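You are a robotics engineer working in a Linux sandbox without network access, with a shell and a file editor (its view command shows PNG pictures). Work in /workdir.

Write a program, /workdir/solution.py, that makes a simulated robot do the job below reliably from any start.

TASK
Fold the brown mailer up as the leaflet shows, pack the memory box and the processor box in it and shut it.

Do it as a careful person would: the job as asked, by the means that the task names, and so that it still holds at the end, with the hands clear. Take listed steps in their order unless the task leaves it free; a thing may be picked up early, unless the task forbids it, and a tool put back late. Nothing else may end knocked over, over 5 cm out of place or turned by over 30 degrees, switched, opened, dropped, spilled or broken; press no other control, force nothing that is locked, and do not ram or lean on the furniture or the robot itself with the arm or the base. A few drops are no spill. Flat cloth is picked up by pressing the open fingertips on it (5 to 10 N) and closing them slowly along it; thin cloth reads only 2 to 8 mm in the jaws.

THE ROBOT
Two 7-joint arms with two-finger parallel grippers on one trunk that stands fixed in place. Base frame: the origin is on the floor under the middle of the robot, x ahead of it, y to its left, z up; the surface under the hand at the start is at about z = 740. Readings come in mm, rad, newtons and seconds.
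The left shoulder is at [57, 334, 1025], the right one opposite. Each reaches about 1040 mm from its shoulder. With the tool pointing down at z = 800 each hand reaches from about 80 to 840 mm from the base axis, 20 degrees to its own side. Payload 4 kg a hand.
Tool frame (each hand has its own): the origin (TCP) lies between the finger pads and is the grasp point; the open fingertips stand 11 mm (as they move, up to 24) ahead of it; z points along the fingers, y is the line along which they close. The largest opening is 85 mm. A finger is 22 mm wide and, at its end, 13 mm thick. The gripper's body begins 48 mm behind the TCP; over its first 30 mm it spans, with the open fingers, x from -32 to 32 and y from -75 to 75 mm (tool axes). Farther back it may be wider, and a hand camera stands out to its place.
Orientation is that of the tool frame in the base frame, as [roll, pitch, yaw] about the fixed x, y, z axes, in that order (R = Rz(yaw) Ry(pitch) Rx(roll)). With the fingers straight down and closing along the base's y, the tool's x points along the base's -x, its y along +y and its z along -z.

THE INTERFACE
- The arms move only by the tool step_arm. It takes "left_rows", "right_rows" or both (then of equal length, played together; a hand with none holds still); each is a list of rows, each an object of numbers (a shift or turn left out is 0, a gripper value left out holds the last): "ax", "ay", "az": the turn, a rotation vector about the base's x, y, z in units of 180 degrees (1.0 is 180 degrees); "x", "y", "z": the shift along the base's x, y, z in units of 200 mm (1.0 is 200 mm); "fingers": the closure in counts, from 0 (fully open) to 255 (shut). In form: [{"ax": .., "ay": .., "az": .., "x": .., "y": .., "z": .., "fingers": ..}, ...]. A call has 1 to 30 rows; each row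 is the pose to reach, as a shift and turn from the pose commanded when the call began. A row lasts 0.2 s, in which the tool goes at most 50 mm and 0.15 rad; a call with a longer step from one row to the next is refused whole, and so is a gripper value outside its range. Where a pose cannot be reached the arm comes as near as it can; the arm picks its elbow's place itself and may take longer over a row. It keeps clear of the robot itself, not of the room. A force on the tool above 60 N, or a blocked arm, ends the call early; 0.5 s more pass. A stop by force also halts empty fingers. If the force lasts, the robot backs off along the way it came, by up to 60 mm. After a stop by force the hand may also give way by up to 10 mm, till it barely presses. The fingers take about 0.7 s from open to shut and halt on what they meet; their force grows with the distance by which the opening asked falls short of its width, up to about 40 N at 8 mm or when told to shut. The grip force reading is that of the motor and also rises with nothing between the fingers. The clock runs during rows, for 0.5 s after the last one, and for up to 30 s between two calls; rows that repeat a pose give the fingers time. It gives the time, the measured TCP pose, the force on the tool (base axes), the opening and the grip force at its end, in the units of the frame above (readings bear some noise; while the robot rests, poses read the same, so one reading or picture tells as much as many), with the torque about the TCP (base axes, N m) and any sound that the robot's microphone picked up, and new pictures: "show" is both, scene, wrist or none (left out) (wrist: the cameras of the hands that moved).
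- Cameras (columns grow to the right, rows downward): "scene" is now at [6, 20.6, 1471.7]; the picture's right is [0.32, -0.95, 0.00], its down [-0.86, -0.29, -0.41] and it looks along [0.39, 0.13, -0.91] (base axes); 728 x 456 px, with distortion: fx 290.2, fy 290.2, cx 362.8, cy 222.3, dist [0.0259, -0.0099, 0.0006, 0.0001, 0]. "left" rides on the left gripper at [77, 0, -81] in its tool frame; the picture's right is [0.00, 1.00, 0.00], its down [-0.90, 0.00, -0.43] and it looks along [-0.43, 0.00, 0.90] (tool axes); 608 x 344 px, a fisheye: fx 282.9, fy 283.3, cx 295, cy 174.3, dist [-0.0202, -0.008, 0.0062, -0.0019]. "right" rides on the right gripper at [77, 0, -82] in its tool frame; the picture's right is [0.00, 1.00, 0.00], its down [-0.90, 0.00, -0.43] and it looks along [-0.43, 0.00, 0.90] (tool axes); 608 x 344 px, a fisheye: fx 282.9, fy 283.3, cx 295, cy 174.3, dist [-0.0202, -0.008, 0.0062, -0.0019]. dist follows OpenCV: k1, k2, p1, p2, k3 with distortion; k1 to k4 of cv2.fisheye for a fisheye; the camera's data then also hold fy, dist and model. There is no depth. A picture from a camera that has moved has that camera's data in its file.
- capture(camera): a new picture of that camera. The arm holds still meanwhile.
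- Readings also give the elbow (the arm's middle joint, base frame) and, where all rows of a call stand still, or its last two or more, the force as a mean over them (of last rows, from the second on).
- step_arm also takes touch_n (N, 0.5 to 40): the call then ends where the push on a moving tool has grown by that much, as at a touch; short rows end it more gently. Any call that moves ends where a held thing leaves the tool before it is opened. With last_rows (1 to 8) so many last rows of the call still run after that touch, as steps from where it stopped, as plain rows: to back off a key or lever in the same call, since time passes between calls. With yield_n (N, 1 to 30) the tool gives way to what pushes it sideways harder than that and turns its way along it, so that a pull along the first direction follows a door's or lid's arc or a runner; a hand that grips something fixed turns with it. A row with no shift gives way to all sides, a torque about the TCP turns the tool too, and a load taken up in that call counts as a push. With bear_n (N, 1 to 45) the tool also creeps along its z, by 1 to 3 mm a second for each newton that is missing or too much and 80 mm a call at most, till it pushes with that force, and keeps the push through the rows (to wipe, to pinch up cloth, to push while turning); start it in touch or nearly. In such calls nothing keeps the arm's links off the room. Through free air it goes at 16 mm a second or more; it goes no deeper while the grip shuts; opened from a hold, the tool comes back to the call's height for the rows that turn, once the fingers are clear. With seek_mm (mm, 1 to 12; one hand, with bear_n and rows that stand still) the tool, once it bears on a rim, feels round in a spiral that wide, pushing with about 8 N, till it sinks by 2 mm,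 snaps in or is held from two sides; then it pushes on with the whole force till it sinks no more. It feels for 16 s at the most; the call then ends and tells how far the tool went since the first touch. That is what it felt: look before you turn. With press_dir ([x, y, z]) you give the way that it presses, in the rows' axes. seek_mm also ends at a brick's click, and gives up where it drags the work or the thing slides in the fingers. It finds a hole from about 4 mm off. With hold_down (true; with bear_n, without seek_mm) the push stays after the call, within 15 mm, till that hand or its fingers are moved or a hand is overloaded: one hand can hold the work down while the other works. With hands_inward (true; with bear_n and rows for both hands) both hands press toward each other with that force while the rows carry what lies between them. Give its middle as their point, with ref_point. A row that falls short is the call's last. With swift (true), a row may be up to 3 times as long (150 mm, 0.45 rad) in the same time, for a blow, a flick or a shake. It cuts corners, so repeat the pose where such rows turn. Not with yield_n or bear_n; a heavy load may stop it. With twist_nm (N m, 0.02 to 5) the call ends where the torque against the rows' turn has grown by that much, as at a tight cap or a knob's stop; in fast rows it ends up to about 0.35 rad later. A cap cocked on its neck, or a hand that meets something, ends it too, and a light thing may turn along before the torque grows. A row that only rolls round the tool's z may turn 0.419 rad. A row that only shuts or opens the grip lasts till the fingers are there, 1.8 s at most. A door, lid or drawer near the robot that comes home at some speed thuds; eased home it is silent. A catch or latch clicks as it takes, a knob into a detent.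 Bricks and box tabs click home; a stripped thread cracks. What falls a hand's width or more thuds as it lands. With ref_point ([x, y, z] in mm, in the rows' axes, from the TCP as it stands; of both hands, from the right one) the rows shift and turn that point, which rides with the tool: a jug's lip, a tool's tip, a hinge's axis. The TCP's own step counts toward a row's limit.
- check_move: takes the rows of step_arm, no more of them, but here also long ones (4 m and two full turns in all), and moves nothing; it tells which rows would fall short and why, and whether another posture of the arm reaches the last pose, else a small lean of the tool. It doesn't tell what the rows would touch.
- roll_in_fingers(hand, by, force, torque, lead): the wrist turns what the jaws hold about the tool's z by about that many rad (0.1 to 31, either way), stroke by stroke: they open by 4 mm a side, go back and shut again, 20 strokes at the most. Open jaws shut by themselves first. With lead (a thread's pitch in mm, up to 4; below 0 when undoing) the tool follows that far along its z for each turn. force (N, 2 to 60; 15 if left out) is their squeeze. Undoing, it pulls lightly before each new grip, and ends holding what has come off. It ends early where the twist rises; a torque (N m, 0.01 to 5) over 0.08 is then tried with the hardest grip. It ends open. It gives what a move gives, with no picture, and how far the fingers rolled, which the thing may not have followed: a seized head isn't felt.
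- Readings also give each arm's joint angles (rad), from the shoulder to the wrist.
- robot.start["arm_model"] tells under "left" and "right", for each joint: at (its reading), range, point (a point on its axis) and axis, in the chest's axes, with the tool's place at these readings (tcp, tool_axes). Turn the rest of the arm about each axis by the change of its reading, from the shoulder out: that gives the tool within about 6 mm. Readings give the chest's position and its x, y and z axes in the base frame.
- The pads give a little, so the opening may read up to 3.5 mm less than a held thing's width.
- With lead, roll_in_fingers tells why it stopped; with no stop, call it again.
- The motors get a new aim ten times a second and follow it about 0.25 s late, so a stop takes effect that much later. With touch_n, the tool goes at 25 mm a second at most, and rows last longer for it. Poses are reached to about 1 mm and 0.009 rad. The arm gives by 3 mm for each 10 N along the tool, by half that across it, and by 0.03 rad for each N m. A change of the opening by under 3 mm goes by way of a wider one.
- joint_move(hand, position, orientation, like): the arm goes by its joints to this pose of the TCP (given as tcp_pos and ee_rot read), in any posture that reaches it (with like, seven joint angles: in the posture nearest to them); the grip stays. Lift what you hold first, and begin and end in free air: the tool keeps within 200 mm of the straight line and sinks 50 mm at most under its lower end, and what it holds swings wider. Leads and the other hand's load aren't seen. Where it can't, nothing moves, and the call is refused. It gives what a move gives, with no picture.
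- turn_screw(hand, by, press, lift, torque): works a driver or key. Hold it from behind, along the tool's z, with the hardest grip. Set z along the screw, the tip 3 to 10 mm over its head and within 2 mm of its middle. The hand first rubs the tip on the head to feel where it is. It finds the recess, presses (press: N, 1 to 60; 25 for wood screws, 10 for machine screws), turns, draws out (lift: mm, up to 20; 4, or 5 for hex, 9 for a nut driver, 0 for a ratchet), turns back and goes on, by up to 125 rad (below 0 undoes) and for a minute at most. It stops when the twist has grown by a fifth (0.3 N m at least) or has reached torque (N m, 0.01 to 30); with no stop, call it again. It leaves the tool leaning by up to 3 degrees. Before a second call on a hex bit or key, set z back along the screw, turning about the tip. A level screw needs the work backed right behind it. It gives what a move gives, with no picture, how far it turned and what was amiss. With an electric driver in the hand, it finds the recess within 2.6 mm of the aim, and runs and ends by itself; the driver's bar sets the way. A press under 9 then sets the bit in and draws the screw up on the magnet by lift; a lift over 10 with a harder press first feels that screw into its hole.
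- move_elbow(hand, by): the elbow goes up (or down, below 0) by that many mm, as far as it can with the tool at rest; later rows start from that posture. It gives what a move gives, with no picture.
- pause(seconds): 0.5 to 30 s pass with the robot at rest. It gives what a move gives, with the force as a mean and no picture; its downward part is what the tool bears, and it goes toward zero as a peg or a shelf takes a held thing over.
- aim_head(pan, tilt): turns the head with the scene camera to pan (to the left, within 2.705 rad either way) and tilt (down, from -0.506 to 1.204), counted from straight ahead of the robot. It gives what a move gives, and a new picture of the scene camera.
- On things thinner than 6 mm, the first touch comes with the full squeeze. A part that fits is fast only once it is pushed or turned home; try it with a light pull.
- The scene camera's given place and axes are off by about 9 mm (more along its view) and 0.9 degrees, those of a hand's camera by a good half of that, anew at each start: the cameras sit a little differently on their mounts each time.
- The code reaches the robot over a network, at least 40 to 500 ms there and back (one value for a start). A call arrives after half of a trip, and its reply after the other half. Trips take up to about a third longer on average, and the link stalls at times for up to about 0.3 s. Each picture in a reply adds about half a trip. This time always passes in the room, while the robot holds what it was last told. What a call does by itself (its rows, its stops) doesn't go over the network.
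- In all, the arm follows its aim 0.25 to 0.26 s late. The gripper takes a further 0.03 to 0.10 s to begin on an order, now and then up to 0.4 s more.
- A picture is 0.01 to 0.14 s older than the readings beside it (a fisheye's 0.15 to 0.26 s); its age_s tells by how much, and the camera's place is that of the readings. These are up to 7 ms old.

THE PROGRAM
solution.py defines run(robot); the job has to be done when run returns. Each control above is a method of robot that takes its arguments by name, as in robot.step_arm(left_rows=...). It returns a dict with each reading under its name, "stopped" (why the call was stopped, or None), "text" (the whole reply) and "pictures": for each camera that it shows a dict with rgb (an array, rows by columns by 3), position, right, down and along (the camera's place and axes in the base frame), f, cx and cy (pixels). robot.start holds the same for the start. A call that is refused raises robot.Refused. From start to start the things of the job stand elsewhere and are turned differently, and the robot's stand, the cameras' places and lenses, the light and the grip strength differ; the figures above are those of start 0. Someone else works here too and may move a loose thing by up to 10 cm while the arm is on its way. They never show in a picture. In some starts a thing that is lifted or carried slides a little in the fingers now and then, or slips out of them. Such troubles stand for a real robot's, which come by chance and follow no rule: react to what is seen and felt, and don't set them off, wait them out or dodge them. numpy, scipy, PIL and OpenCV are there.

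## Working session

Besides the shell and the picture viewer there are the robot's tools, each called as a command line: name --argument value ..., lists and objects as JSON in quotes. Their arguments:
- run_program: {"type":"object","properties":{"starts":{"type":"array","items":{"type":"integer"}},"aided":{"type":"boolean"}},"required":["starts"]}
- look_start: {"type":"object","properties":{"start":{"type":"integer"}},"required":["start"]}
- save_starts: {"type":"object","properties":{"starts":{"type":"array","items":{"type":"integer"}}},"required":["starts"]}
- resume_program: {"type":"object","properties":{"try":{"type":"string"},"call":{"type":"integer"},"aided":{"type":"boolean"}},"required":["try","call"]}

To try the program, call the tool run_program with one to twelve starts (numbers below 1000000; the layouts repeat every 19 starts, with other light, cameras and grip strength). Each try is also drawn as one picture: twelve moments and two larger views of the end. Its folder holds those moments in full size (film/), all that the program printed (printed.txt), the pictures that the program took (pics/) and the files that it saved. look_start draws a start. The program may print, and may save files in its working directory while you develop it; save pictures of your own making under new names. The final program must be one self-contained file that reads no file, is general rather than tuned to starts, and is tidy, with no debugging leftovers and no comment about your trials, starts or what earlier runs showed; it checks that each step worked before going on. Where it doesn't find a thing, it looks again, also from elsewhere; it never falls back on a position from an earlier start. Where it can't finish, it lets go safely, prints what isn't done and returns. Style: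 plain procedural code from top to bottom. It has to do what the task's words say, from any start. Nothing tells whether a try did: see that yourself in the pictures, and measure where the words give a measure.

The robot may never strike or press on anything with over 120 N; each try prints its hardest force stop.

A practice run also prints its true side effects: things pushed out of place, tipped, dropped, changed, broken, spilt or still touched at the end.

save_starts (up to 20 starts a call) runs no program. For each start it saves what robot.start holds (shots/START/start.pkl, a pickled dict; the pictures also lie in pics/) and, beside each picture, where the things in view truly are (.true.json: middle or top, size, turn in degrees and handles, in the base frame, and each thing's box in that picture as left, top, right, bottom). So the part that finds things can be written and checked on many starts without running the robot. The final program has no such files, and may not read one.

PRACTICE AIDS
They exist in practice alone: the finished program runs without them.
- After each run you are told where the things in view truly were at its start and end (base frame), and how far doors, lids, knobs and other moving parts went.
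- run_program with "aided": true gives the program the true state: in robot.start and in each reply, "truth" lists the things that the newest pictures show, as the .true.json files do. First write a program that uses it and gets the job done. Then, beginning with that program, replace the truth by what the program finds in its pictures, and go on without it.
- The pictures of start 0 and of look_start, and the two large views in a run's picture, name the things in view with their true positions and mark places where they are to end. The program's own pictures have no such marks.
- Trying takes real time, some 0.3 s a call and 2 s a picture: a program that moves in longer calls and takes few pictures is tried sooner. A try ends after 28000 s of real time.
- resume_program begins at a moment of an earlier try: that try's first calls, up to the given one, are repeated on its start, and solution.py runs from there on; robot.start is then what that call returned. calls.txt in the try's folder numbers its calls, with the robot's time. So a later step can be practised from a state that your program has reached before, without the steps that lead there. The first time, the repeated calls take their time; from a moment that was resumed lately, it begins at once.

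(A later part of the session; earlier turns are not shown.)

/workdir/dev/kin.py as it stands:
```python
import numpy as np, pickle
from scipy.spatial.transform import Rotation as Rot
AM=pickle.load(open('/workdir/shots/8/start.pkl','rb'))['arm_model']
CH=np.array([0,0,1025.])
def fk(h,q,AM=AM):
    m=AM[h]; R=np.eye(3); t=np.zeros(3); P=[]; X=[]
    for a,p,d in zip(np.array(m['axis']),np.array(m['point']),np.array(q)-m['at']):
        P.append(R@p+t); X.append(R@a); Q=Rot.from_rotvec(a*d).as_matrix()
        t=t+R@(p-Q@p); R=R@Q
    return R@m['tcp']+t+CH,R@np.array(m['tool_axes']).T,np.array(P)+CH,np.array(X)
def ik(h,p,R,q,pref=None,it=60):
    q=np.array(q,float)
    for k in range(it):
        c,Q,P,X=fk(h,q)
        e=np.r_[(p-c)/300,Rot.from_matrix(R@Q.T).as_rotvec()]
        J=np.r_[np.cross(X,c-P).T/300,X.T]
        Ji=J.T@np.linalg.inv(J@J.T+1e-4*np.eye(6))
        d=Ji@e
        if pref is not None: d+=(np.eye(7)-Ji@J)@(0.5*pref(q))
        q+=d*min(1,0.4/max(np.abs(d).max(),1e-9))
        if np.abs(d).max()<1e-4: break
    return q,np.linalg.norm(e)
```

```bash
cd /workdir && cat src/1_motion.py
```

```text
"""Folds the brown mailer, packs the memory box and the processor box into it and shuts it.

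Places on the mailer are given as (u, v, w) in mm: u along its length, v from the middle of the
floor toward the lid, w up from the table. The blank is first turned so that u points to the
robot's right and v away from the robot. Angles are in degrees.
"""
from types import SimpleNamespace

import cv2
import numpy as np
from scipy.spatial.transform import Rotation

HANDS = ('left', 'right')
SIDE = {'left': -1, 'right': 1}
U, V, UP = np.eye(3)

# Points of the shut fingertip in the tool frame: its middle, its edge on the camera's side, its other edge.
TIP = np.array([0, 0, 23.9])
NOSE = np.array([11, 0, 23.9])
HEEL = np.array([-11, 0, 23.9])
SHUT = 255

now = SimpleNamespace()


class Trouble(Exception):
    """A step did not work and cannot be made good."""


# ---------------------------------------------------------------- geometry

def vec(*values):
    return np.array(values, float)


def sin(angle):
    return np.sin(np.radians(angle))


def cos(angle):
    return np.cos(np.radians(angle))


def length(v):
    return float(np.linalg.norm(v))


def wrap(angle, period=360):
    return (angle + period / 2) % period - period / 2


def turn(rotvec):
    return Rotation.from_rotvec(rotvec).as_matrix()


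def turn_between(a, b):
    return Rotation.from_matrix(b @ a.T).as_rotvec()


def yawed(angle):
    return turn(UP * np.radians(angle))


def axes(along, camera):
    """Tool axes with the fingers along one direction and the camera toward another."""
    z = along / length(along)
    x = camera - z * (camera @ z)
    x = x / length(x)
    return np.c_[x, np.cross(z, x), z]


def leaning(lean_u, lean_v, camera):
    """Tool axes with the wrist leaning over from the upright toward u and v."""
    lean = np.hypot(lean_u, lean_v)
    return axes(-vec(lean_u, lean_v, 0) * sin(lean) / max(lean, 1e-9) - UP * cos(lean), camera)


def outward(hand, lean, lean_v=0):
    """Tool axes leaning to the hand's own side, with the camera toward the other side."""
    return leaning(SIDE[hand] * lean, lean_v, -SIDE[hand] * U)


def closure(gap):
    return float(np.interp(gap, [0, 20, 46.7, 55.2, 65.1, 75.1, 85.3], [245, 195, 111, 90, 60, 30, 0]))


def tip_reach(gap):
    return float(np.interp(gap, [0, 20, 36, 57, 70, 85], [23.9, 23.2, 21.5, 18.2, 15.3, 10.8]))


def to_base(points, place=None):
    x, y, yaw = now.place if place is None else place
    return np.asarray(points, float) @ yawed(yaw).T + vec(x, y, now.table)


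def to_mailer(points, place=None):
    x, y, yaw = now.place if place is None else place
    return (np.asarray(points, float) - vec(x, y, now.table)) @ yawed(yaw)


def at(point, tool, corner=TIP, fingers=None):
    """The waypoint that puts a point of the tool on a place, with both place and axes in the mailer's frame."""
    tool = yawed(now.place[2]) @ tool
    return to_base(point) - tool @ corner, tool, fingers


# ---------------------------------------------------------------- moving

def pose(hand):
    return vec(*now.reply[hand + '_tcp_pos']), Rotation.from_euler('xyz', now.reply[hand + '_ee_rot']).as_matrix()


def force(hand):
    """The force on the tool in the mailer's axes."""
    return vec(*now.reply[hand + '_contact_force']) @ yawed(now.place[2])


def gap(hand):
    return now.reply[hand + '_finger_gap']


def fingertip(hand, corner=TIP):
    position, tool = pose(hand)
    return to_mailer(position + tool @ corner)


def tilt_and_heading(hand, tool):
    """Splits tool axes into a tilt and a heading that keeps the wrist away from its stop."""
    axis = np.cross(-UP, tool[:, 2])
    tilt = axis / max(length(axis), 1e-9) * np.arctan2(length(axis), -tool[2, 2])
    x = turn(tilt).T @ tool[:, 0]
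    middle = 55 * SIDE[hand]
    return tilt, wrap(np.degrees(np.arctan2(x[1], x[0])) - middle) + middle


def between(hand, start, end, step):
    """Poses from one waypoint to the next, at most step mm and one row's turn apart."""
    shift, whole = end[0] - start[0], turn_between(start[1], end[1])
    (tilt0, heading0), (tilt1, heading1) = tilt_and_heading(hand, start[1]), tilt_and_heading(hand, end[1])
    count = int(max(length(shift) / step, length(whole) / 0.14)) + 1
    while True:
        parts = np.linspace(0, 1, count + 1)
        if length(whole) > 0.3:
            tools = [turn(tilt0 + (tilt1 - tilt0) * t) @ yawed(heading0 + (heading1 - heading0) * t) @ axes(-UP, U)
                     for t in parts]
        else:
            tools = [turn(whole * t) @ start[1] for t in parts]
        if max(length(turn_between(a, b)) for a, b in zip(tools, tools[1:])) < 0.145:
            return [(start[0] + shift * t, tool, end[2]) for t, tool in zip(parts[1:], tools[1:])]
        count += 1


def route(hand, waypoints, step=45):
    path = [now.aim[hand]]
    for waypoint in waypoints:
        path += between(hand, path[-1], waypoint, step)
    return path[1:]


def as_row(start, waypoint):
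    values = np.r_[(waypoint[0] - start[0]) / 200, turn_between(start[1], waypoint[1]) / np.pi]
    row = dict(zip(('x', 'y', 'z', 'ax', 'ay', 'az'), map(float, values)))
    if waypoint[2] is not None:
        row['fingers'] = float(waypoint[2])
    return row


def trust_readings(hand):
    now.aim[hand] = pose(hand) + (None,)


def play(paths, **options):
    """Runs one list of poses per hand, a pose to a row. Returns why it was stopped, or None."""
    total = max(len(path) for path in paths.values())
    paths = {hand: path + path[-1:] * (total - len(path)) for hand, path in paths.items()}
    done = 0
    while done < total:
        count = min(30, total - done)
        for hand, path in paths.items():
            count = next((k for k in range(count) if length(turn_between(now.aim[hand][1], path[done + k][1])) > 2.8), count)
        rows = {hand + '_rows': [as_row(now.aim[hand], waypoint) for waypoint in path[done:done + count]]
                for hand, path in paths.items()}
        now.reply = now.robot.step_arm(**rows, **options)
        done += count
        now.clicked = now.clicked or 'click' in now.reply['text']
        fell_short = 'out of reach' in now.reply['text'] or 'kept clear' in now.reply['text']
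        for hand in HANDS:
            if now.reply['stopped'] or (hand in paths and (fell_short or 'bear_n' in options)):
                trust_readings(hand)
            elif hand in paths:
                now.aim[hand] = paths[hand][done - 1][:2] + (None,)
        if fell_short:
            raise Trouble('an arm could not reach its place')
        if now.reply['stopped']:
            return now.reply['stopped']
    for hand, path in paths.items():
        if total > 1 and length(path[-1][0] - path[-2][0]) < 2 and length(force(hand)) < 1.8 and not options:
            (aim, aim_tool, _), (position, tool) = now.aim[hand], pose(hand)
            now.aim[hand] = aim + 0.7 * (position - aim), turn(0.5 * turn_between(aim_tool, tool)) @ aim_tool, None
    return None


def move(hand, waypoints, step=10, rest=2, **options):
    path = route(hand, waypoints, step)
    stopped = play({hand: path + path[-1:] * rest}, **options)
    if stopped and 'touch_n' not in options:
        raise Trouble('the %s hand was stopped: %s' % (hand, stopped))
    return stopped


def shifted(hand, shift, fingers=None):
    """The present aim, shifted along the mailer's axes."""
    position, tool, _ = now.aim[hand]
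    return position + yawed(now.place[2]) @ shift, tool, fingers


def raised(waypoint, by):
    return waypoint[0] + UP * by, waypoint[1], waypoint[2]


def grip(hand, fingers, rows=1):
    return play({hand: [shifted(hand, vec(0, 0, 0), fingers)] * rows})


def wait(seconds):
    now.reply = now.robot.pause(seconds=seconds)


def over(hand, waypoint, height):
    """The way up to a height, across, and gently down to a waypoint."""
    level = max(now.table + height + TIP[2], waypoint[0][2] + 12)
    start = now.aim[hand]
    stops = [raised(start, level - start[0][2])] if start[0][2] < level - 5 else []
    stops += [raised(waypoint, level - waypoint[0][2]), raised(waypoint, 12)]
    return route(hand, stops) + [raised(waypoint, by) for by in (5, 1.5, 0)]


def come_down(hand, waypoint, height=90):
    if play({hand: over(hand, waypoint, height)}):
        raise Trouble('the %s hand met something on its way' % hand)


def hold(hand, point, tool, newtons, height=90):
    """Presses the fingertip's lower edge on a place and leaves it pressing."""
    come_down(hand, at(vec(*point) + 4 * UP, tool, HEEL, SHUT), height)
    play({hand: [now.aim[hand]] * 7}, bear_n=newtons, hold_down=True, press_dir=[0, 0, -1])
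    if force(hand)[2] < 0.6 * newtons:
        raise Trouble('the %s hand could not hold the mailer down' % hand)


def let_up(hand, by=50):
    """Ends a hold."""
    play({hand: [raised(now.aim[hand], by * part) for part in (0.3, 0.6, 0.85, 0.96, 1, 1)]})
    trust_readings(hand)


def stand_by(hand):
    """Takes a hand that is in free air out to its side, into a posture that is good for the work."""
    position, tool = vec(340, -430 * SIDE[hand], 1000), axes(-UP, V * SIDE[hand])
    now.reply = now.robot.joint_move(hand=hand, position=position.tolist(),
                                     orientation=Rotation.from_matrix(tool).as_euler('xyz').tolist(),
                                     like=[-1.0, 0.06, -0.7, 1.97, 0.05, 1.12, 1.85])
    now.aim[hand] = position, tool, None
    trust_readings(hand)
```

```bash
cd /workdir && cat src/4_fold.py
```

```text
# ---------------------------------------------------------------- turning the blank

SPOTS = [(175, 0), (-175, 0), (114, 0), (-114, 0), (100, -78), (-100, -78), (100, 78), (-100, 78),
         (45, -76), (-45, -76), (50, 170), (-50, 170), (0, 228), (0, 150), (0, -20)]
PIVOT = vec(0, 41, 0)


def place_about(pivot, yaw):
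    return np.r_[(pivot - yawed(yaw) @ PIVOT)[:2], yaw]


def stroke_places(target):
    """Places for one stroke: the blank first slides to the target, then turns by a quarter at most."""
    start, end = to_base(PIVOT), to_base(PIVOT, target)
    rest = wrap(target[2] - now.place[2])
    by = rest / np.ceil(max(abs(rest), 1) / 75)
    slide = [place_about(start + (end - start) * t, now.place[2])
             for t in np.linspace(0, 1, int(length(end - start) / 12) + 2)]
    return slide + [place_about(end, now.place[2] + by * t) for t in np.linspace(0, 1, int(abs(by) / 4) + 2)[1:]]


def spots_for(places):
    """The two spots that keep the hands farthest apart and clear of the table's ends during a stroke."""
    tracks = np.array([to_base([(u, v, 0) for u, v in SPOTS], place) for place in places])
    near, far = now.front + 35, now.back - 70
    good = (tracks[:, :, 0].min(0) > near) & (tracks[:, :, 0].max(0) < far)
    apart = (tracks[:, :, None, 1] - tracks[:, None, :, 1]).min(0) - 1000 * ~(good[:, None] & good[None, :])
    left, right = np.unravel_index(np.argmax(apart), apart.shape)
    return {'left': SPOTS[left], 'right': SPOTS[right]}


def drag_blank(target):
    """One stroke with both fingertips pressed on the blank."""
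    places = stroke_places(target)
    spots = spots_for(places)
    tools = {hand: leaning(12, -24 * SIDE[hand], V * SIDE[hand]) for hand in HANDS}

    def on_spot(hand, place, w):
        return to_base(spots[hand] + (w,), place) - tools[hand] @ HEEL, tools[hand], SHUT

    mark('spots', spots, places[-1])  #dev
    play({hand: over(hand, on_spot(hand, places[0], 8), 110) for hand in HANDS})
    depth = dict.fromkeys(HANDS, 2.0)
    for _ in range(4):
        play({hand: route(hand, [on_spot(hand, places[0], depth[hand])], 2) for hand in HANDS})
        if all(8 < force(hand)[2] < 16 for hand in HANDS):
            break
        depth = {hand: depth[hand] - 0.3 * (12 - force(hand)[2]) for hand in HANDS}
    play({hand: [on_spot(hand, place, depth[hand]) for place in places + places[-1:]] for hand in HANDS})
    play({hand: route(hand, [on_spot(hand, places[-1], w) for w in (10, 130)]) for hand in HANDS})
    now.place = places[-1]


# ---------------------------------------------------------------- walls

def raise_edge(hand, edge, inward, width, reach):
    """Presses the fingertip against a panel's edge, draws it up by friction and pushes it over.

    The finger ends reach mm short of the crease (or past it, if negative)."""
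    tool = leaning(0, 0, inward if inward[0] else -V)
    face = NOSE if tool[:, 0] @ inward > 0 else HEEL
    come_down(hand, at(edge - 7 * inward + 4 * UP, tool, face, SHUT), 90)
    if not move(hand, [shifted(hand, -10 * UP)], 2, 0, touch_n=2):
        raise Trouble('the table is not where it was expected')
    step = 12 * inward + 0.3 * UP
    for _ in range(6):
        move(hand, [shifted(hand, step)], 3, 3)
        push = -force(hand) @ inward
        push -= 0.7 * max(force(hand)[2], 0) * (push < 5)
        if 6.5 < push < 12:
            break
        step = np.clip((9 - push) * 0.65, -5, 5) * inward
    position, aim_tool, _ = now.aim[hand]
    radius = width - 6
    crease = to_mailer(position + aim_tool @ face) + radius * inward
    arc = [at(crease + radius * (UP * sin(a) - inward * cos(a)), tool, face) for a in (1, 3, 7, 12, 17, 22, 28, 34, 39)]
    crease = edge + width * inward
    move(hand, arc + [at(crease - reach * inward + 32 * UP, tool, face)], rest=1)
    mark('raised')  #dev
    move(hand, [at(edge - 10 * inward + 40 * UP, tool, face), at(edge - 10 * inward + 80 * UP, tool, face)], 20, 0)


def flap_pinched(wall):
    """Where the fingers hold the upright flap when the lid and the back wall stand at an angle."""
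    reach = 155.6 + min(1.5, wall / 40)
    return at((0, 51.1 + reach * cos(wall), 9 + reach * sin(wall)), leaning(0, 0, U))


def fold_back_wall():
    come_down('left', flap_pinched(0)[:2] + (closure(80),), 90)
    grip('left', SHUT)
    move('left', [flap_pinched(wall) for wall in list(range(10, 151, 10)) + [156, 160]], 20)
    mark('back over')  #dev
    wait(SET_TIME)
    move('left', [flap_pinched(wall) for wall in (150, 135, 120, 105, 92, 86)], 20)
    grip('left', closure(34))
    move('left', [shifted('left', 10 * UP), shifted('left', 75 * UP)], 30, 0)


def fold_front_wall():
    tool = leaning(0, 0, -V)
    move('left', [at((-35, -40, 240), tool, fingers=SHUT), at((-35, -115, 130), tool), at((-35, -115, 30), tool)], 45, 0)
    move('left', [at((-35, v, w), tool) for v, w in ((-80, 34), (-62, 40), (-42, 41), (-28, 32), (-24, 24), (-23, 21))])
    mark('front over')  #dev
    wait(SET_TIME)
    move('left', [at((-35, v, w), tool) for v, w in ((-24, 24), (-28, 32), (-42, 41), (-70, 42), (-85, 90))], 15, 0)


def fold_ears(hand):
    side = SIDE[hand]
    for end in (-1, 1):
        def spot(u, inside):
            swing = 20 * np.clip((20 - inside) / 45, 0, 1) * (end < 0)
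            return at((side * u, end * (52 - inside), 15),
                      leaning(side * 62 * cos(swing), 62 * sin(swing), -vec(side * cos(swing), sin(swing), 0)), fingers=SHUT)

        if end < 0:
            come_down(hand, spot(122, -36), 75)
        else:
            move(hand, [spot(145, 28), spot(145, -32), spot(122, -34)], 30, 0)
        move(hand, [spot(*p) for p in ((122, -15), (118, 5), (106, 21), (90, 29), (76, 30), (62, 26))])
        mark('ear over')  #dev
        wait(SET_TIME)
        move(hand, [spot(90, 29), spot(130, 29)], 20, 0)
    move(hand, [at((side * 175, 0, 70), outward(hand, 50))], 30, 0)


def lay_side_wall(hand):
    """Gets under the raised inner wall, stands the side wall up and lays the inner wall over the box."""
    side = SIDE[hand]
    move(hand, [at((side * 216, 0, 30), outward(hand, 40), NOSE), at((side * 212, 0, 18.5), outward(hand, 40), NOSE)], 20, 1)
    arc = [at((side * (85.7 + 78 * cos(a)), -0.06 * a, 1 + 78 * sin(a)),
              outward(hand, np.interp(a, [35, 85], [40, 20]), -a / 20), NOSE) for a in (13, 20, 30, 40, 50, 60, 70, 80, 90, 100)]
    move(hand, arc + [at((side * u, -6, w), outward(hand, lean, -5), HEEL)
                      for u, w, lean in ((63, 71, 20), (57, 63, 28), (56, 59, 30))], rest=1)


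def roll_side_wall(hand):
    """Rolls the inner wall down inside and presses its tab into the slot with the ledge of the finger."""
    side = SIDE[hand]

    def spot(u, w, lean=0, corner=TIP):
        return at((side * u, -6, w), outward(hand, lean, -5), corner)

    move(hand, [spot(52, 52, 28, HEEL), spot(51, 45, 25, HEEL), spot(51, 36, 15, HEEL), spot(53, 30, 5, HEEL)], 7)
    mark('rolled')  #dev
    move(hand, [spot(u, 27) for u in (51, 58, 66, 72)], 7)
    mark('pushed')  #dev
    now.clicked = False
    for w in (18, 14, 10, 5):
        move(hand, [spot(72, w)], 3)
        if now.clicked or force(hand)[2] > 36:
            break
    mark('pressed', now.clicked)  #dev
    move(hand, [spot(70, 27), spot(55, 40), spot(55, 100)], 15)


def hold_wall_top(hand):
    hold(hand, (SIDE[hand] * 64, -8, 55), outward(hand, 76), 35, 100)


SET_TIME = 9


def fold_ends():
    hold('right', (25, 20, 2), outward('right', 40), 40)
    raise_edge('left', vec(-30, -106.3, 0), V, 55, -5)
    mark('front up')  #dev
    raise_edge('left', vec(-10, 256.6, 0), -V, 50, -12)
    mark('flap up')  #dev
    let_up('right', 70)
    hold('right', (132, 0, 2), outward('right', 38), 40, 80)
    fold_back_wall()
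    mark('back up')  #dev
    fold_front_wall()
    mark('front done')  #dev


def fold_all_ears():
    fold_ears('left')
    mark('left ears')  #dev
    let_up('right', 60)
    move('right', [at((200, 0, 90), outward('right', 50))], 45, 0)
    hold('left', (-24, -8, 2), outward('left', 28), 30, 100)
    fold_ears('right')
    mark('right ears')  #dev


def fold_right_side():
    raise_edge('right', vec(204, 0, 0), -U, 57, 15)
    mark('inner up')  #dev
    lay_side_wall('right')
    mark('laid')  #dev
    let_up('left', 90)
    hold('left', (-130, -12, 2), outward('left', 35), 35)
    mark('far held')  #dev
    roll_side_wall('right')
    hold_wall_top('right')
    mark('top held', now.clicked)  #dev


def fold_left_side():
    let_up('left', 60)
    raise_edge('left', vec(-204, 0, 0), U, 57, 15)
    mark('inner up')  #dev
    lay_side_wall('left')
    mark('laid')  #dev
    roll_side_wall('left')
    hold_wall_top('left')
    mark('top held', now.clicked)  #dev
    let_up('left', 60)
```

```bash
cd /workdir && cat src/shim.py src/exp.py
```

```text
# ================================================================ dev shim
import pickle, glob, os, time
np.set_printoptions(precision=1, suppress=True, linewidth=200)
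DEV = SimpleNamespace(n=0, T={}, log=None, aided=False, robot=None, shots=0)
SHORT = {'front wall': 'F', 'back wall': 'B', 'lid': 'Lid', 'tuck flap': 'Tk'}
for _s in ('left', 'right'):
    for _k, _v in {'front ear': 'fe', 'back ear': 'be', 'outer wall': 'ow', 'wall top': 'wt', 'inner wall': 'iw', 'lid wing': 'wg'}.items():
        SHORT[_s + ' ' + _k] = _s[0].upper() + _v


def log(*a):
    print(*a, file=DEV.log, flush=True)


def truth_line(r):
    T = {t['name']: t for t in r.get('truth') or []}
    DEV.T.update(T); DEV.last = T
    m = T.get('brown mailer')
    s = '(%.0f,%.0f,%.0f|%.0f,%d)' % (*m['centre'], m['yaw'], m['tilt']) if m else ''
    return s + ' ' + ' '.join('%s=%.0f' % (v, T['brown mailer ' + k]['now']) for k, v in SHORT.items()
                              if 'brown mailer ' + k in T and abs(T['brown mailer ' + k]['now']) > 2.5)


class Proxy:
    def __init__(self, robot):
        self.r = robot; self.start = robot.start; self.Refused = robot.Refused

    def __getattr__(self, name):
        def call(**kw):
            r = getattr(self.r, name)(**kw); DEV.n += 1
            keep = ' | '.join(l for l in r['text'].split('\n') if not l.startswith(('time:', 'left_', 'right_', 'chest', 'head pan', 'left joints', 'right joints', 'stops so far')))
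            keep = keep.replace("the force on the tool changed by as much as was asked; the commanded pose now lies on the row's line, as far along as the tool got", 'TOUCH')
            s = '[%d] %s %s' % (DEV.n, r.get('time', ''), name)
            if 'left_tcp_pos' in r:
                for h in HANDS:
                    if h + '_rows' in kw or kw.get('hand') == h or name == 'pause':
                        R = Rotation.from_euler('xyz', r[h + '_ee_rot']).as_matrix()
                        s += ' %s tip%s F%s g%.0f' % (h[0].upper(), to_mailer(vec(*r[h + '_tcp_pos']) + R @ TIP), vec(*r[h + '_contact_force']) @ yawed(now.place[2]), r[h + '_finger_gap'])
                with open('joints.txt', 'a') as f:
                    print(DEV.n, *[x for h in HANDS for x in list(r[h + '_tcp_pos']) + list(r[h + '_ee_rot']) + list(r[h + '_joint angles']) + list(r[h + '_elbow'])], file=f)
            if r.get('pictures'):
                s += ' TRUE ' + truth_line(r)
                DEV.shots += 1
                pickle.dump(dict(pictures=r['pictures'], truth=r.get('truth'), reply={k: v for k, v in now.reply.items() if k not in ('pictures', 'truth')}, place=now.place, n=DEV.n), open('shot_%03d.pkl' % DEV.n, 'wb'))
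            log(s, keep)
            return r
        return call


def mark(tag, *more):
    s = ''
    if DEV.aided and (DEV.cams is None or tag in DEV.cams or DEV.cams.get('*')):
        for cam in (DEV.cams or {}).get(tag, (DEV.cams or {}).get('*', ['scene'])):
            s += ' ' + truth_line(now.robot.capture(camera=cam))
    f = ' '.join('%s%s' % (h[0].upper(), force(h)) for h in HANDS if length(force(h)) > 2.5)
    log('## [%d]' % DEV.n, tag, *more, f, s)


def save(stage):
    pickle.dump({k: v for k, v in vars(now).items() if k not in ('robot', 'reply')}, open('state_%s.pkl' % stage, 'wb'))
    log('## STAGE', stage, 'call', DEV.n, 'time', now.reply.get('time'))


def dev_start(robot, resume=None, n=0, cams=None):
    DEV.log = open('log.txt', 'w'); DEV.aided = 'truth' in robot.start; DEV.cams = cams; DEV.n = n
    truth_line(robot.start)
    now.robot = Proxy(robot); now.reply = robot.start; now.clicked = False
    now.place = vec(0, 0, 0); now.table = 740.0
    if resume:
        vars(now).update(pickle.load(open(glob.glob('/workdir/runs/%s_*/state_%s.pkl' % resume)[0], 'rb')))
        if 'left_tcp_pos' not in now.reply:
            wait(0.5)
    else:
        now.aim = {}
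        for h in HANDS:
            trust_readings(h)


def true_place(cam='scene'):
    now.robot.capture(camera=cam)
    m = DEV.T['brown mailer']
    now.place = vec(m['centre'][0], m['centre'][1], m['yaw'])

def run(robot):
    dev_start(robot)
    for hand in HANDS:
        stand_by(hand)
    now.robot.aim_head(pan=-0.1, tilt=1.08)
    true_place()
    now.front, now.back = 200, 640
    target = vec(335, -140, -90)
    for k in range(3):
        drag_blank(target); true_place(); mark('dragged')
        if abs(wrap(now.place[2] - target[2])) < 6 and length(now.place[:2] - target[:2]) < 15: break
    save('dragged')
    fold_ends(); save('ends')
    fold_all_ears(); save('ears')
```

```bash
cd /workdir && cat dev/steps.py
```

```text
from lib import *
import kin
S=lambda d: np.sin(np.radians(d))
C=lambda d: np.cos(np.radians(d))
Z=A(0,0,1); CEN=(0,0,TIP); NX=(-11,0,TIP); PX=(11,0,TIP)
SIDE={'right':1,'left':-1}; OTHER={'right':'left','left':'right'}
def T(lean,x):
    "tool leaning by the vector lean (degrees along u, v), camera toward x (mailer axes)"
    a=np.hypot(*lean); d=A(lean[0],lean[1],0)/max(a,1e-9)
    return frame(D(*(-d*S(a)-Z*C(a))),D(x[0],x[1],0))
def both(**k):
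    n=max(len(interp(G['cmd'][h],q,h=h)) for h,q in k.items() if h in HANDS)
    return play({h:interp(G['cmd'][h],q,n=n,h=h) for h,q in k.items() if h in HANDS},fingers=k.get('fingers'))
def sweep(h,pts,mm=10,hold=2,**kw):
    """pts: (point in mailer axes,R,off[,fingers]) of a tool point"""
    return via(h,[(tcp(W(*q[0]),q[1],q[2]),q[1])+tuple(q[3:]) for q in pts],mm=mm,hold=hold,**kw)
def down(h,p,R,off=CEN,top=90,f=255):
    "travel above, then come down gently"
    a=G['cmd'][h]; q=tcp(W(*p),R,off); z=max(top+740+24,q[2]); path=[]
    for b in ([(A(a[0][0],a[0][1],z),a[1])] if a[0][2]<z-5 else [])+[(A(q[0],q[1],z),R),(q+Z*12,R)]:
        path+=interp(a,b,h=h); a=b
    play({h:path+[(q+Z*5,R),(q+Z*1.5,R),(q,R)]},fingers=f,tag='down')
def press(h,p,R,N=30,top=90):
    low=max(abs(R[2,0])*11+abs(R[2,1])*7.5,abs(R[2,0])*11+abs(R[2,1])*13+4*R[2,2])
    down(h,(p[0],p[1],2+low+5),R,top=top)
    play({h:[G['cmd'][h]]*7},bear_n=N,hold_down=True,press_dir=[0,0,-1],tag='hold')
def sync(h): G['cmd'][h]=(pose(h)[0],G['cmd'][h][1])
def release(h,up=45):
    p,R=G['cmd'][h]; play({h:[(p+Z*up*t,R) for t in (.3,.6,.85,.96,1,1)]},tag='release'); sync(h)
def posture(h,p,R,j3=-0.3):
    s=1 if h=='left' else -1
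    w=p-R[:,2]*310-A(60,330*s,1025)
    q=A(-s*np.arctan2(w[1],w[0])+j3*0.8,0.5,j3,1.6,0.2,1.0,0)
    x=kin.fk(h,q)[1]; q[6]=np.arctan2(R[:,0]@x[:,1],R[:,0]@x[:,0])*np.sign(kin.fk(h,q)[3][6]@x[:,2])
    q,e=kin.ik(h,p,R,q,pref=lambda q:A(0,0,j3-q[2],0,0,0,0)*2)
    return (q+np.pi)%(2*np.pi)-np.pi,e
def jm(h,p,R,j3=-0.3):
    q,e=posture(h,np.array(p,float),R,j3)
    r=G['robot'].joint_move(hand=h,position=[float(x) for x in p],orientation=[float(x) for x in Rot.from_matrix(R).as_euler('xyz')],like=[float(x) for x in q])
    G['r']=r; G['n']+=1; G['cmd'][h]=(np.array(p,float),R); report('jm',[h])
def lift(h,edge,n,L,R,pre=6,top=28,ztop=90):
    """raises an edge by friction; returns the felt hinge point and the face"""
    n=A(n[0],n[1],0); e=A(edge[0],edge[1],0); f=PX if R[:,0]@D(*n)>0 else NX
    down(h,e-n*6+Z*4,R,f,top=ztop)
    rel(h,[0,0,-10],mm=2,touch_n=2,tag='table')
    step=11
    for k in range(5):
        rel(h,D(*n*step)+Z*(0.3 if k==0 else 0),mm=3,hold=3,tag='edge'); brief(h)
        F=FM(h); Fn=-F@n-0.7*max(F[2],0)*(-F@n<5)
        if 6.5<Fn<13: break
        step=np.clip((9-Fn)*0.65,-5,5)
    H=G['M'][1].T@(G['cmd'][h][0]+R@A(*f)-G['M'][0])+n*(L-pre)
    sweep(h,[(H+(L-pre)*(Z*S(a)-n*C(a)),R,f) for a in (1,3,7,12,17,22,top)],hold=0,tag='arc'); brief(h)
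    return H,[(H+(L-p)*(Z*S(a)-n*C(a)),R,f) for a,p in ((34,pre),(40,pre),(46,pre),(53,pre+1),(62,pre+3))],f
def carry(h,yaw,c,u=-30):
    R=T((0,0),(1,0))
    down(h,(u,-52,10),R,f=110)
    grip(h,255)
    o,Rm=G['M']; p,R=G['cmd'][h]; y0=np.degrees(np.arctan2(Rm[1,0],Rm[0,0])); dy=(yaw-y0+180)%360-180
    n=int(abs(dy)/6)+6; c=A(c[0],c[1],740)
    path=[(o+(c-o)*t+Rz(dy*t)@(p-o)+A(0,0,0.5),Rz(dy*t)@R) for t in np.linspace(0,1,n+1)[1:]]
    play({h:path+[(path[-1][0]-Z*2,path[-1][1])]*2})
    G['M']=(c,Rz(yaw))
def chain(b,l,t,u=20,extra=0):
    a=b+l; p=A(u,51.1+56*C(b)+(99.6+extra)*C(a),1+56*S(b)+(99.6+extra)*S(a)); z=-A(0,C(t),S(t))
    return (p-z*8,frame(D(*z),D(1,0,0)),CEN)

def back_wall():
    h,o='right','left'; U=-30
    R=T((0,0),(0,-1))
    H,pts,f=lift(h,(U,256.6),(0,-1),50,R); log(H)
    sweep(h,pts+[(H+A(5,0,34),R,f),(H+A(10,-17,30),R,f)],hold=3); brief(h)
    sweep(h,[(H+A(20,30,40),R,f),(H+A(20,35,75),R,f)],mm=20,hold=0); snap('right')
    grip(o,150); rel(o,[0,0,70],mm=25)
    press(o,(-124,-15),T((-32,0),(-1,0)),N=35)
    q=chain(0,0,90,-10); down(h,q[0],q[1],top=70,f=50)
    grip(h,255); snap('right')
    for seq in ([(b,0,90,-10,min(1.5,b/40)) for b in range(10,101,10)],[(b,0,90,-10,1.5) for b in (110,120,130,140,146,151)],[(b,0,90,-10,1) for b in (135,120,105,90,82)]):
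        sweep(h,[chain(*q) for q in seq],mm=20); brief(h); snap('scene')
    grip(h,150); rel(h,[0,0,10]); rel(h,[0,0,70],fingers=100);snap('scene')
def hold_mid(o,u=-20,cam=-1):
    s=-SIDE[o]
    R=T((-s*30,0),(s*cam,0))
    low=11*S(30)
    down(o,(s*u,0,2+low+5),R,f=255,top=100)
    play({o:[G['cmd'][o]]*7},bear_n=30,hold_down=True,press_dir=[0,0,-1],tag='hold')
def ears(h):
    s=SIDE[h]; R=lambda az:T((s*62*C(az),62*S(az)),(-s*C(az),-S(az)))
    down(h,(s*122,-88,15),R(20),top=60)
    for e,w in ((-1,54),(1,55)):
        P=lambda *a:[((s*u,e*(w-d),15),R(20*np.clip((20-d)/45,0,1)*(e<0)),CEN) for u,d in a]
        sweep(h,P((145,30),(145,-30),(122,-32)) if e>0 else P((122,-24)),mm=30,hold=0)
        r=sweep(h,P((122,-13),(118,7),(106,23),(90,31),(76,32),(62,29)),mm=10,hold=2,touch_n=6); brief(h); snap(h)
        if r['stopped']: raise RuntimeError('ear')
        sweep(h,P((90,31),(130,31)),mm=20,hold=0)
    sweep(h,[((s*160,15,70),R(0),CEN)],mm=30,hold=0); snap('scene')
def prelift(h):
    s=SIDE[h]; R=T((0,0),(-s,0))
    H,pts,f=lift(h,(s*204,0),(-s,0),57,R,ztop=110); log(H)
    sweep(h,pts+[((s*162,0,42),R,f)],hold=1); brief(h); snap(h)
    sweep(h,[((s*190,0,46),R,f),((s*214,0,44),R,f)],mm=15,hold=0); snap(h)
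def arc(h,a,r=78,V=-6):
    s=SIDE[h]; k=np.clip((a-20)/50,0,1)
    return ((s*(85.7+r*C(a)),V*k,1+r*S(a)),T((s*40*np.clip((105-a)/70,0,1),-5*k),(-s,0)),PX)
def scoop(h,back=True):
    s=SIDE[h]; R=T((s*40,0),(-s,0))
    sweep(h,[((s*214,0,24),R,PX),((s*212,0,18.5),R,PX)],hold=1)
    sweep(h,[arc(h,a) for a in (13,20,30,40,50)],hold=1); brief(h); snap()
    sweep(h,[arc(h,a) for a in (60,70,80,90,100,111)],hold=1); brief(h); snap()
    if back: sweep(h,[arc(h,a) for a in (95,80,65)]+[arc(h,42,105)],mm=20,hold=0); snap()
def roll(h):
    s=SIDE[h]; V=-6
    P=lambda *a:[((s*u,V,w),T((s*l,-5),(-s,0)),CEN) for u,w,l in a]
    for seq in (P((46,64,0)),P((38,62,0),(38,52,0),(42,40,0)),P((50,30,0),(58,26,0)),P((65,25,0),(70.5,25,0))):
        r=sweep(h,seq,mm=7); brief(h); snap(OTHER[h])
def crease(h,e,U=0,lean=0,cam=(0,-1),top=100):
    "presses the front (e=-1) or back (e=1) wall down inward"
    R=lambda a:T((0,e*a),cam); k0=np.tan(np.radians(lean))
    come=[((U,e*(98+lean*0.4+k*top*k0),38+k*top),R(lean),CEN,255) for k in (1,0.1,0)]
    pts=[((U,e*v,w),R(lean*k),CEN) for v,w,k in ((62,40,.8),(42,41,.55),(28,32,.3),(24,24,.1),(23,19,0))]
    sweep(h,come,mm=40,hold=0)
    sweep(h,pts,mm=10,hold=2); brief(h); snap()
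    sweep(h,pts[-2::-1]+come[:1:-1],mm=15,hold=0)
    sweep(h,come[:1],mm=40,hold=0); snap()
def cnt(gap): return float(np.interp(gap,[0,20,46.7,55.2,65.1,75.1,85.3],[245,195,111,90,60,30,0]))
def fork(h,lean=80,N=38,V=1):
    "lays the open fingers on this side's two ears and draws the walls upright"
    s=SIDE[h]; R=T((s*lean,0),(-s,0)); OP=(-11,0,21)
    down(h,(s*80,V,62),R,OP,top=70,f=cnt(32))
    rel(h,[0,0,-20],mm=2,touch_n=4,tag='touch'); brief(h); snap(h)
    p=G['cmd'][h][0]-Z*3
    play({h:[(p,R)]*2+[(p+D(0,0,-1.1*k),R,cnt(32-2.7*k)) for k in list(range(1,11))+[10]*2]}); brief(h); snap(h)
    play({h:[G['cmd'][h]]*7},bear_n=N,hold_down=True,press_dir=[0,0,-1],tag='hold')
    snap(h)
def lay(h,N=18):
    "folds the inner wall flat and bears on the wall top"
    s=SIDE[h]; Q=lambda a,b=0:T((s*a,b),(-s,0))
    sweep(h,[((s*57,-6,64),Q(0,-5),NX),((s*57,-3,63),Q(40,-2),NX),((s*62,0,62),Q(78),NX)],hold=1); brief(h); snap()
    sweep(h,[((s*73,0,61.5),Q(78),NX)],mm=4,hold=1); brief(h); snap()
    play({h:[G['cmd'][h]]*7},bear_n=N,hold_down=True,press_dir=[0,0,-1],tag='hold'); brief(h); snap()
def square(h,lean=80,V=1):
    "presses this side's ear tips down, which stands the front and back walls upright"
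    s=SIDE[h]; R=T((s*lean,0),(-s,0)); OP=(-11,0,21)
    down(h,(s*80,V,56),R,OP,top=70,f=cnt(32))
    rel(h,[0,0,-20],mm=2,touch_n=4,tag='touch'); brief(h); snap(h)
    p=G['cmd'][h][0]-Z*3
    play({h:[(p,R)]*2+[(p+D(0,0,-1.1*k),R,cnt(32-2.7*k)) for k in list(range(1,11))+[10]*2]}); brief(h); snap(h)
    rel(h,[0,0,50],mm=10,hold=2); snap(h)
def tuck(h,lean=38,V=-5):
    "pushes the far inner wall down and home"
    s=-SIDE[h]; R=T((-s*lean,0),(s,0))
    pt=lambda a,r=36:((s*(81+r*C(a)),V,57+r*S(a)),R,PX)
    sweep(h,[((s*20,V,100),R,PX,255),pt(165,42)],mm=30,hold=0)
    for seq in ([pt(a) for a in (180,195,210,225,240)],[pt(255)],[pt(265)],[pt(270)],[pt(275)],[pt(280)]):
        sweep(h,seq,mm=6); brief(h); snap(h)
        if np.linalg.norm(force(h))>12: break
    sweep(h,[pt(240),pt(200,45)],mm=10); snap(h)
def face(h,lean,d,V=0,along=0):
    "fingertip end face on the outer wall's top edge, d mm deep"
    s=SIDE[h]; n=A(s*S(lean),0,C(lean)); t=A(-s*C(lean),0,S(lean))
    return (A(s*85.7,V,57)+n*(1-d)+t*along,T((s*lean,0),(-s,0)),CEN)
def arc2(h,a,r=78):
    s=SIDE[h]
    return ((s*(85.7+r*C(a)),0,1+r*S(a)),T((s*np.interp(a,[35,85],[40,20]),0),(-s,0)),PX)
def scoop2(h):
    s=SIDE[h]; R=T((s*40,0),(-s,0)); Q=lambda u,w,l:((s*u,0,w),T((s*l,0),(-s,0)),NX)
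    sweep(h,[((s*214,0,24),R,PX),((s*212,0,18.5),R,PX)],hold=1)
    sweep(h,[arc2(h,a) for a in (13,20,30,40,50,60,70,80,90,100)],hold=1); brief(h); snap()
    sweep(h,[Q(62,70,20),Q(54,60,28),Q(52,51,32)],hold=1); brief(h); snap()
def fork2(h,lean=80,V=1):
    s=SIDE[h]; R=T((s*lean,0),(-s,0)); OP=(-11,0,21)
    down(h,(s*80,V,58),R,OP,top=90,f=cnt(32))
    rel(h,[0,0,-20],mm=2,touch_n=4,tag='touch'); brief(h); snap(h)
    p=G['cmd'][h][0]-Z*3
    play({h:[(p,R)]*2+[(p+D(0,0,-1.1*k),R,cnt(32-2.7*k)) for k in list(range(1,11))+[10]*2]}); brief(h); snap(h)
def roll2(h):
    s=SIDE[h]; V=-6
    P=lambda *a:[((s*u,V,w),T((s*l,-5),(-s,0)),CEN) for u,w,l in a]
    for seq in (P((42,50,10),(42,40,0)),P((50,30,0),(58,26,0)),P((65,25,0),(70.5,25,0)),P((70.5,19,0)),P((70.5,15,0)),P((70.5,11,0)),P((70.5,7,0)),P((70.5,3,0))):
        r=sweep(h,seq,mm=7); brief(h); snap(OTHER[h])
        if np.linalg.norm(force(h))>25: break
    sweep(h,P((66,20,0),(55,30,0),(45,45,0))); snap(OTHER[h])
def fork3(h,lean=80,V=1,N=18):
    s=SIDE[h]; R=T((s*lean,0),(-s,0)); OP=(-11,0,21)
    down(h,(s*82,V,60),R,OP,top=90,f=cnt(44))
    rel(h,[0,0,-20],mm=2,touch_n=3,tag='touch'); brief(h); snap(h)
    p=G['cmd'][h][0]-Z*1.5
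    play({h:[(p,R)]+[(p+D(-s*3*k,0,0),R) for k in (1,2,3,4,5,6,6)]}); brief(h); snap(h)
    p=G['cmd'][h][0]
    play({h:[(p+D(s*0.25*k,0,-0.8*k-0.02*k*k),R,cnt(44-3.4*k)) for k in list(range(1,13))+[12]*2]}); brief(h); snap(h)
    play({h:[G['cmd'][h]]*5},bear_n=N,hold_down=True,press_dir=[0,0,-1],tag='hold'); brief(h); snap(h)
def scoop3(h):
    s=SIDE[h]; R=T((s*40,0),(-s,0)); V=-6
    Q=lambda u,w,l:((s*u,V,w),T((s*l,-5),(-s,0)),NX)
    sweep(h,[((s*214,0,24),R,PX),((s*212,0,18.5),R,PX)],hold=1)
    pts=[((s*(85.7+78*C(a)),V*a/100,1+78*S(a)),T((s*np.interp(a,[35,85],[40,20]),-a/20),(-s,0)),PX) for a in (13,20,30,40,50,60,70,80,90,100)]
    sweep(h,pts,hold=1); brief(h); snap()
    sweep(h,[Q(63,71,20),Q(57,63,28),Q(56,59,30)],hold=1); brief(h); snap()
def square2(h,lean=80,V=1):
    s=SIDE[h]; R=T((s*lean,0),(-s,0)); OP=(-11,0,21)
    down(h,(s*80,V,60),R,OP,top=90,f=cnt(46))
    rel(h,[0,0,-20],mm=2,touch_n=4,tag='touch'); brief(h); snap(h)
    p=G['cmd'][h][0]-Z*3
    play({h:[(p,R)]*2+[(p+D(s*0.25*k,0,-0.7*k-0.02*k*k),R,cnt(46-3.1*k)) for k in list(range(1,15))+[14]*2]}); brief(h); snap()
    rel(h,[0,0,50],mm=10,hold=0); snap()
def roll3(h):
    s=SIDE[h]; V=-6
    P=lambda *a:[((s*u,V,w),T((s*l,-5),(-s,0)),CEN) for u,w,l in a]
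    Q=lambda *a:[((s*u,V,w),T((s*l,-5),(-s,0)),NX) for u,w,l in a]
    for seq in (Q((52,52,28),(51,45,25)),Q((51,36,15),(53,30,5)),P((51,27,0),(58,27,0),(66,27,0),(72,27,0))):
        r=sweep(h,seq,mm=7); brief(h); snap()
    for w in (18,14,10,5):
        r=sweep(h,P((72,w,0)),mm=3); brief(h); snap()
        if 'click' in r['text'] or force(h)[2]>42: break
    sweep(h,P((70,27,0),(55,40,0),(55,100,0)),mm=15,hold=0); sync(h); snap()
def hold_top(o,N=35):
    s=SIDE[o]; R=T((s*76,0),(-s,0))
    down(o,(s*64,-8,59),R,NX,top=100)
    play({o:[G['cmd'][o]]*7},bear_n=N,hold_down=True,press_dir=[0,0,-1],tag='hold')
def ears_again(h):
    s=SIDE[h]; R=T((s*58,0),(-s,0)); P=lambda *a:[((s*u,v,w),R,CEN) for u,v,w in a]
    sweep(h,P((125,0,45),(122,0,20)),mm=25,hold=0)
    sweep(h,P((75,0,18),(63,-10,18),(62,-24,18),(62,-32,18)),mm=10); brief(h); snap(h)
    sweep(h,P((62,0,18),(62,24,18),(62,32,18)),mm=10); brief(h); snap(h)
    sweep(h,P((62,0,18),(62,0,70),(130,-5,80)),mm=20,hold=0); snap(h)
def ears_again(h):
    s=SIDE[h]; R=T((s*58,0),(-s,0)); P=lambda *a:[((s*u,v,w),R,CEN) for u,v,w in a]
    sweep(h,P((128,-22,45)),mm=25,hold=0)
    for e in (-1,1):
        sweep(h,P((125,e*23,18),(105,e*23,18)),mm=25,hold=0)
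        sweep(h,P((85,e*24,18),(70,e*28,18),(62,e*31.5,18)),mm=10); brief(h); snap(h)
        sweep(h,P((72,e*26,18),(90,e*23,18),(125,e*23,18)),mm=20,hold=0)
    sweep(h,P((140,0,70)),mm=30,hold=0); snap(h)
def lidframe(B=85,L=0):
    H=A(0,51.1+56*C(B),1+56*S(B)); l=A(0,C(B+L),S(B+L)); n=A(0,-S(B+L),C(B+L)); return H,l,n
def wingR(h,l,lam=75):
    return frame(D(*(A(-SIDE[h]*S(lam),0,0)-l*C(lam))),D(*l))
def crimp(h,o,out,n,R,gap=7,stay=False,tag=''):
    "sweeps a flap with hinge point o (pointing along out) over toward n and pinches it flat"
    P=lambda *a:[(o+out*x+n*(y-18),R,(0,0,21.5),cnt(36)) for x,y in a]
    sweep(h,P((80,-22),(30,-22)),mm=30,hold=0)
    sweep(h,P((28,-8),(24,6),(14,18),(0,22),(-14,21),(-28,19)),mm=9,hold=2); brief(h); snap(OTHER[h])
    play({h:[G['cmd'][h]+(cnt(g),) for g in (28,20,14,gap,gap,gap)]}); brief(h); snap(OTHER[h])
    if not stay: uncrimp(h,o,out,n,R)
def uncrimp(h,o,out,n,R):
    P=lambda *a:[(o+out*x+n*(y-18),R,(0,0,21.5),cnt(36)) for x,y in a]
    grip(h,cnt(36),3); sweep(h,P((0,21),(60,19)),mm=15,hold=0); snap()
def tipz(gap): return float(np.interp(gap,[0,20,36,57,70,85],[23.9,23.2,21.5,18.2,15.3,10.8]))
def vw(e): return A(0,-C(e),S(e))
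def jaws(Ap,ydir,gap,lam=55,s=-1):
    "finger A's inner tip corner at Ap, the other finger gap away along ydir"
    b=A(0,ydir[2],-ydir[1]); b=b*np.sign(b[2]) if abs(b[2])>0.05 else b
    R=frame(D(*(-b*C(lam)-A(s,0,0)*S(lam))),D(-s,0,0))
    return (Ap+ydir*gap/2,R,(-11,0,tipz(gap)),cnt(gap))
def clamp(e,Tk,a=37,b=28,u=-20,up=0,H=A(0,53,57)):
    K=H+vw(e)*99.6+A(u,0,0); Ap=K-vw(e)*a+vw(e+90)*1; Bp=K+vw(e-Tk)*b+vw(e-Tk+90)*1
    g=np.linalg.norm(Bp-Ap); y=(Bp-Ap)/g
    return jaws(Ap+A(0,y[2],-y[1])*up,y,g)
```

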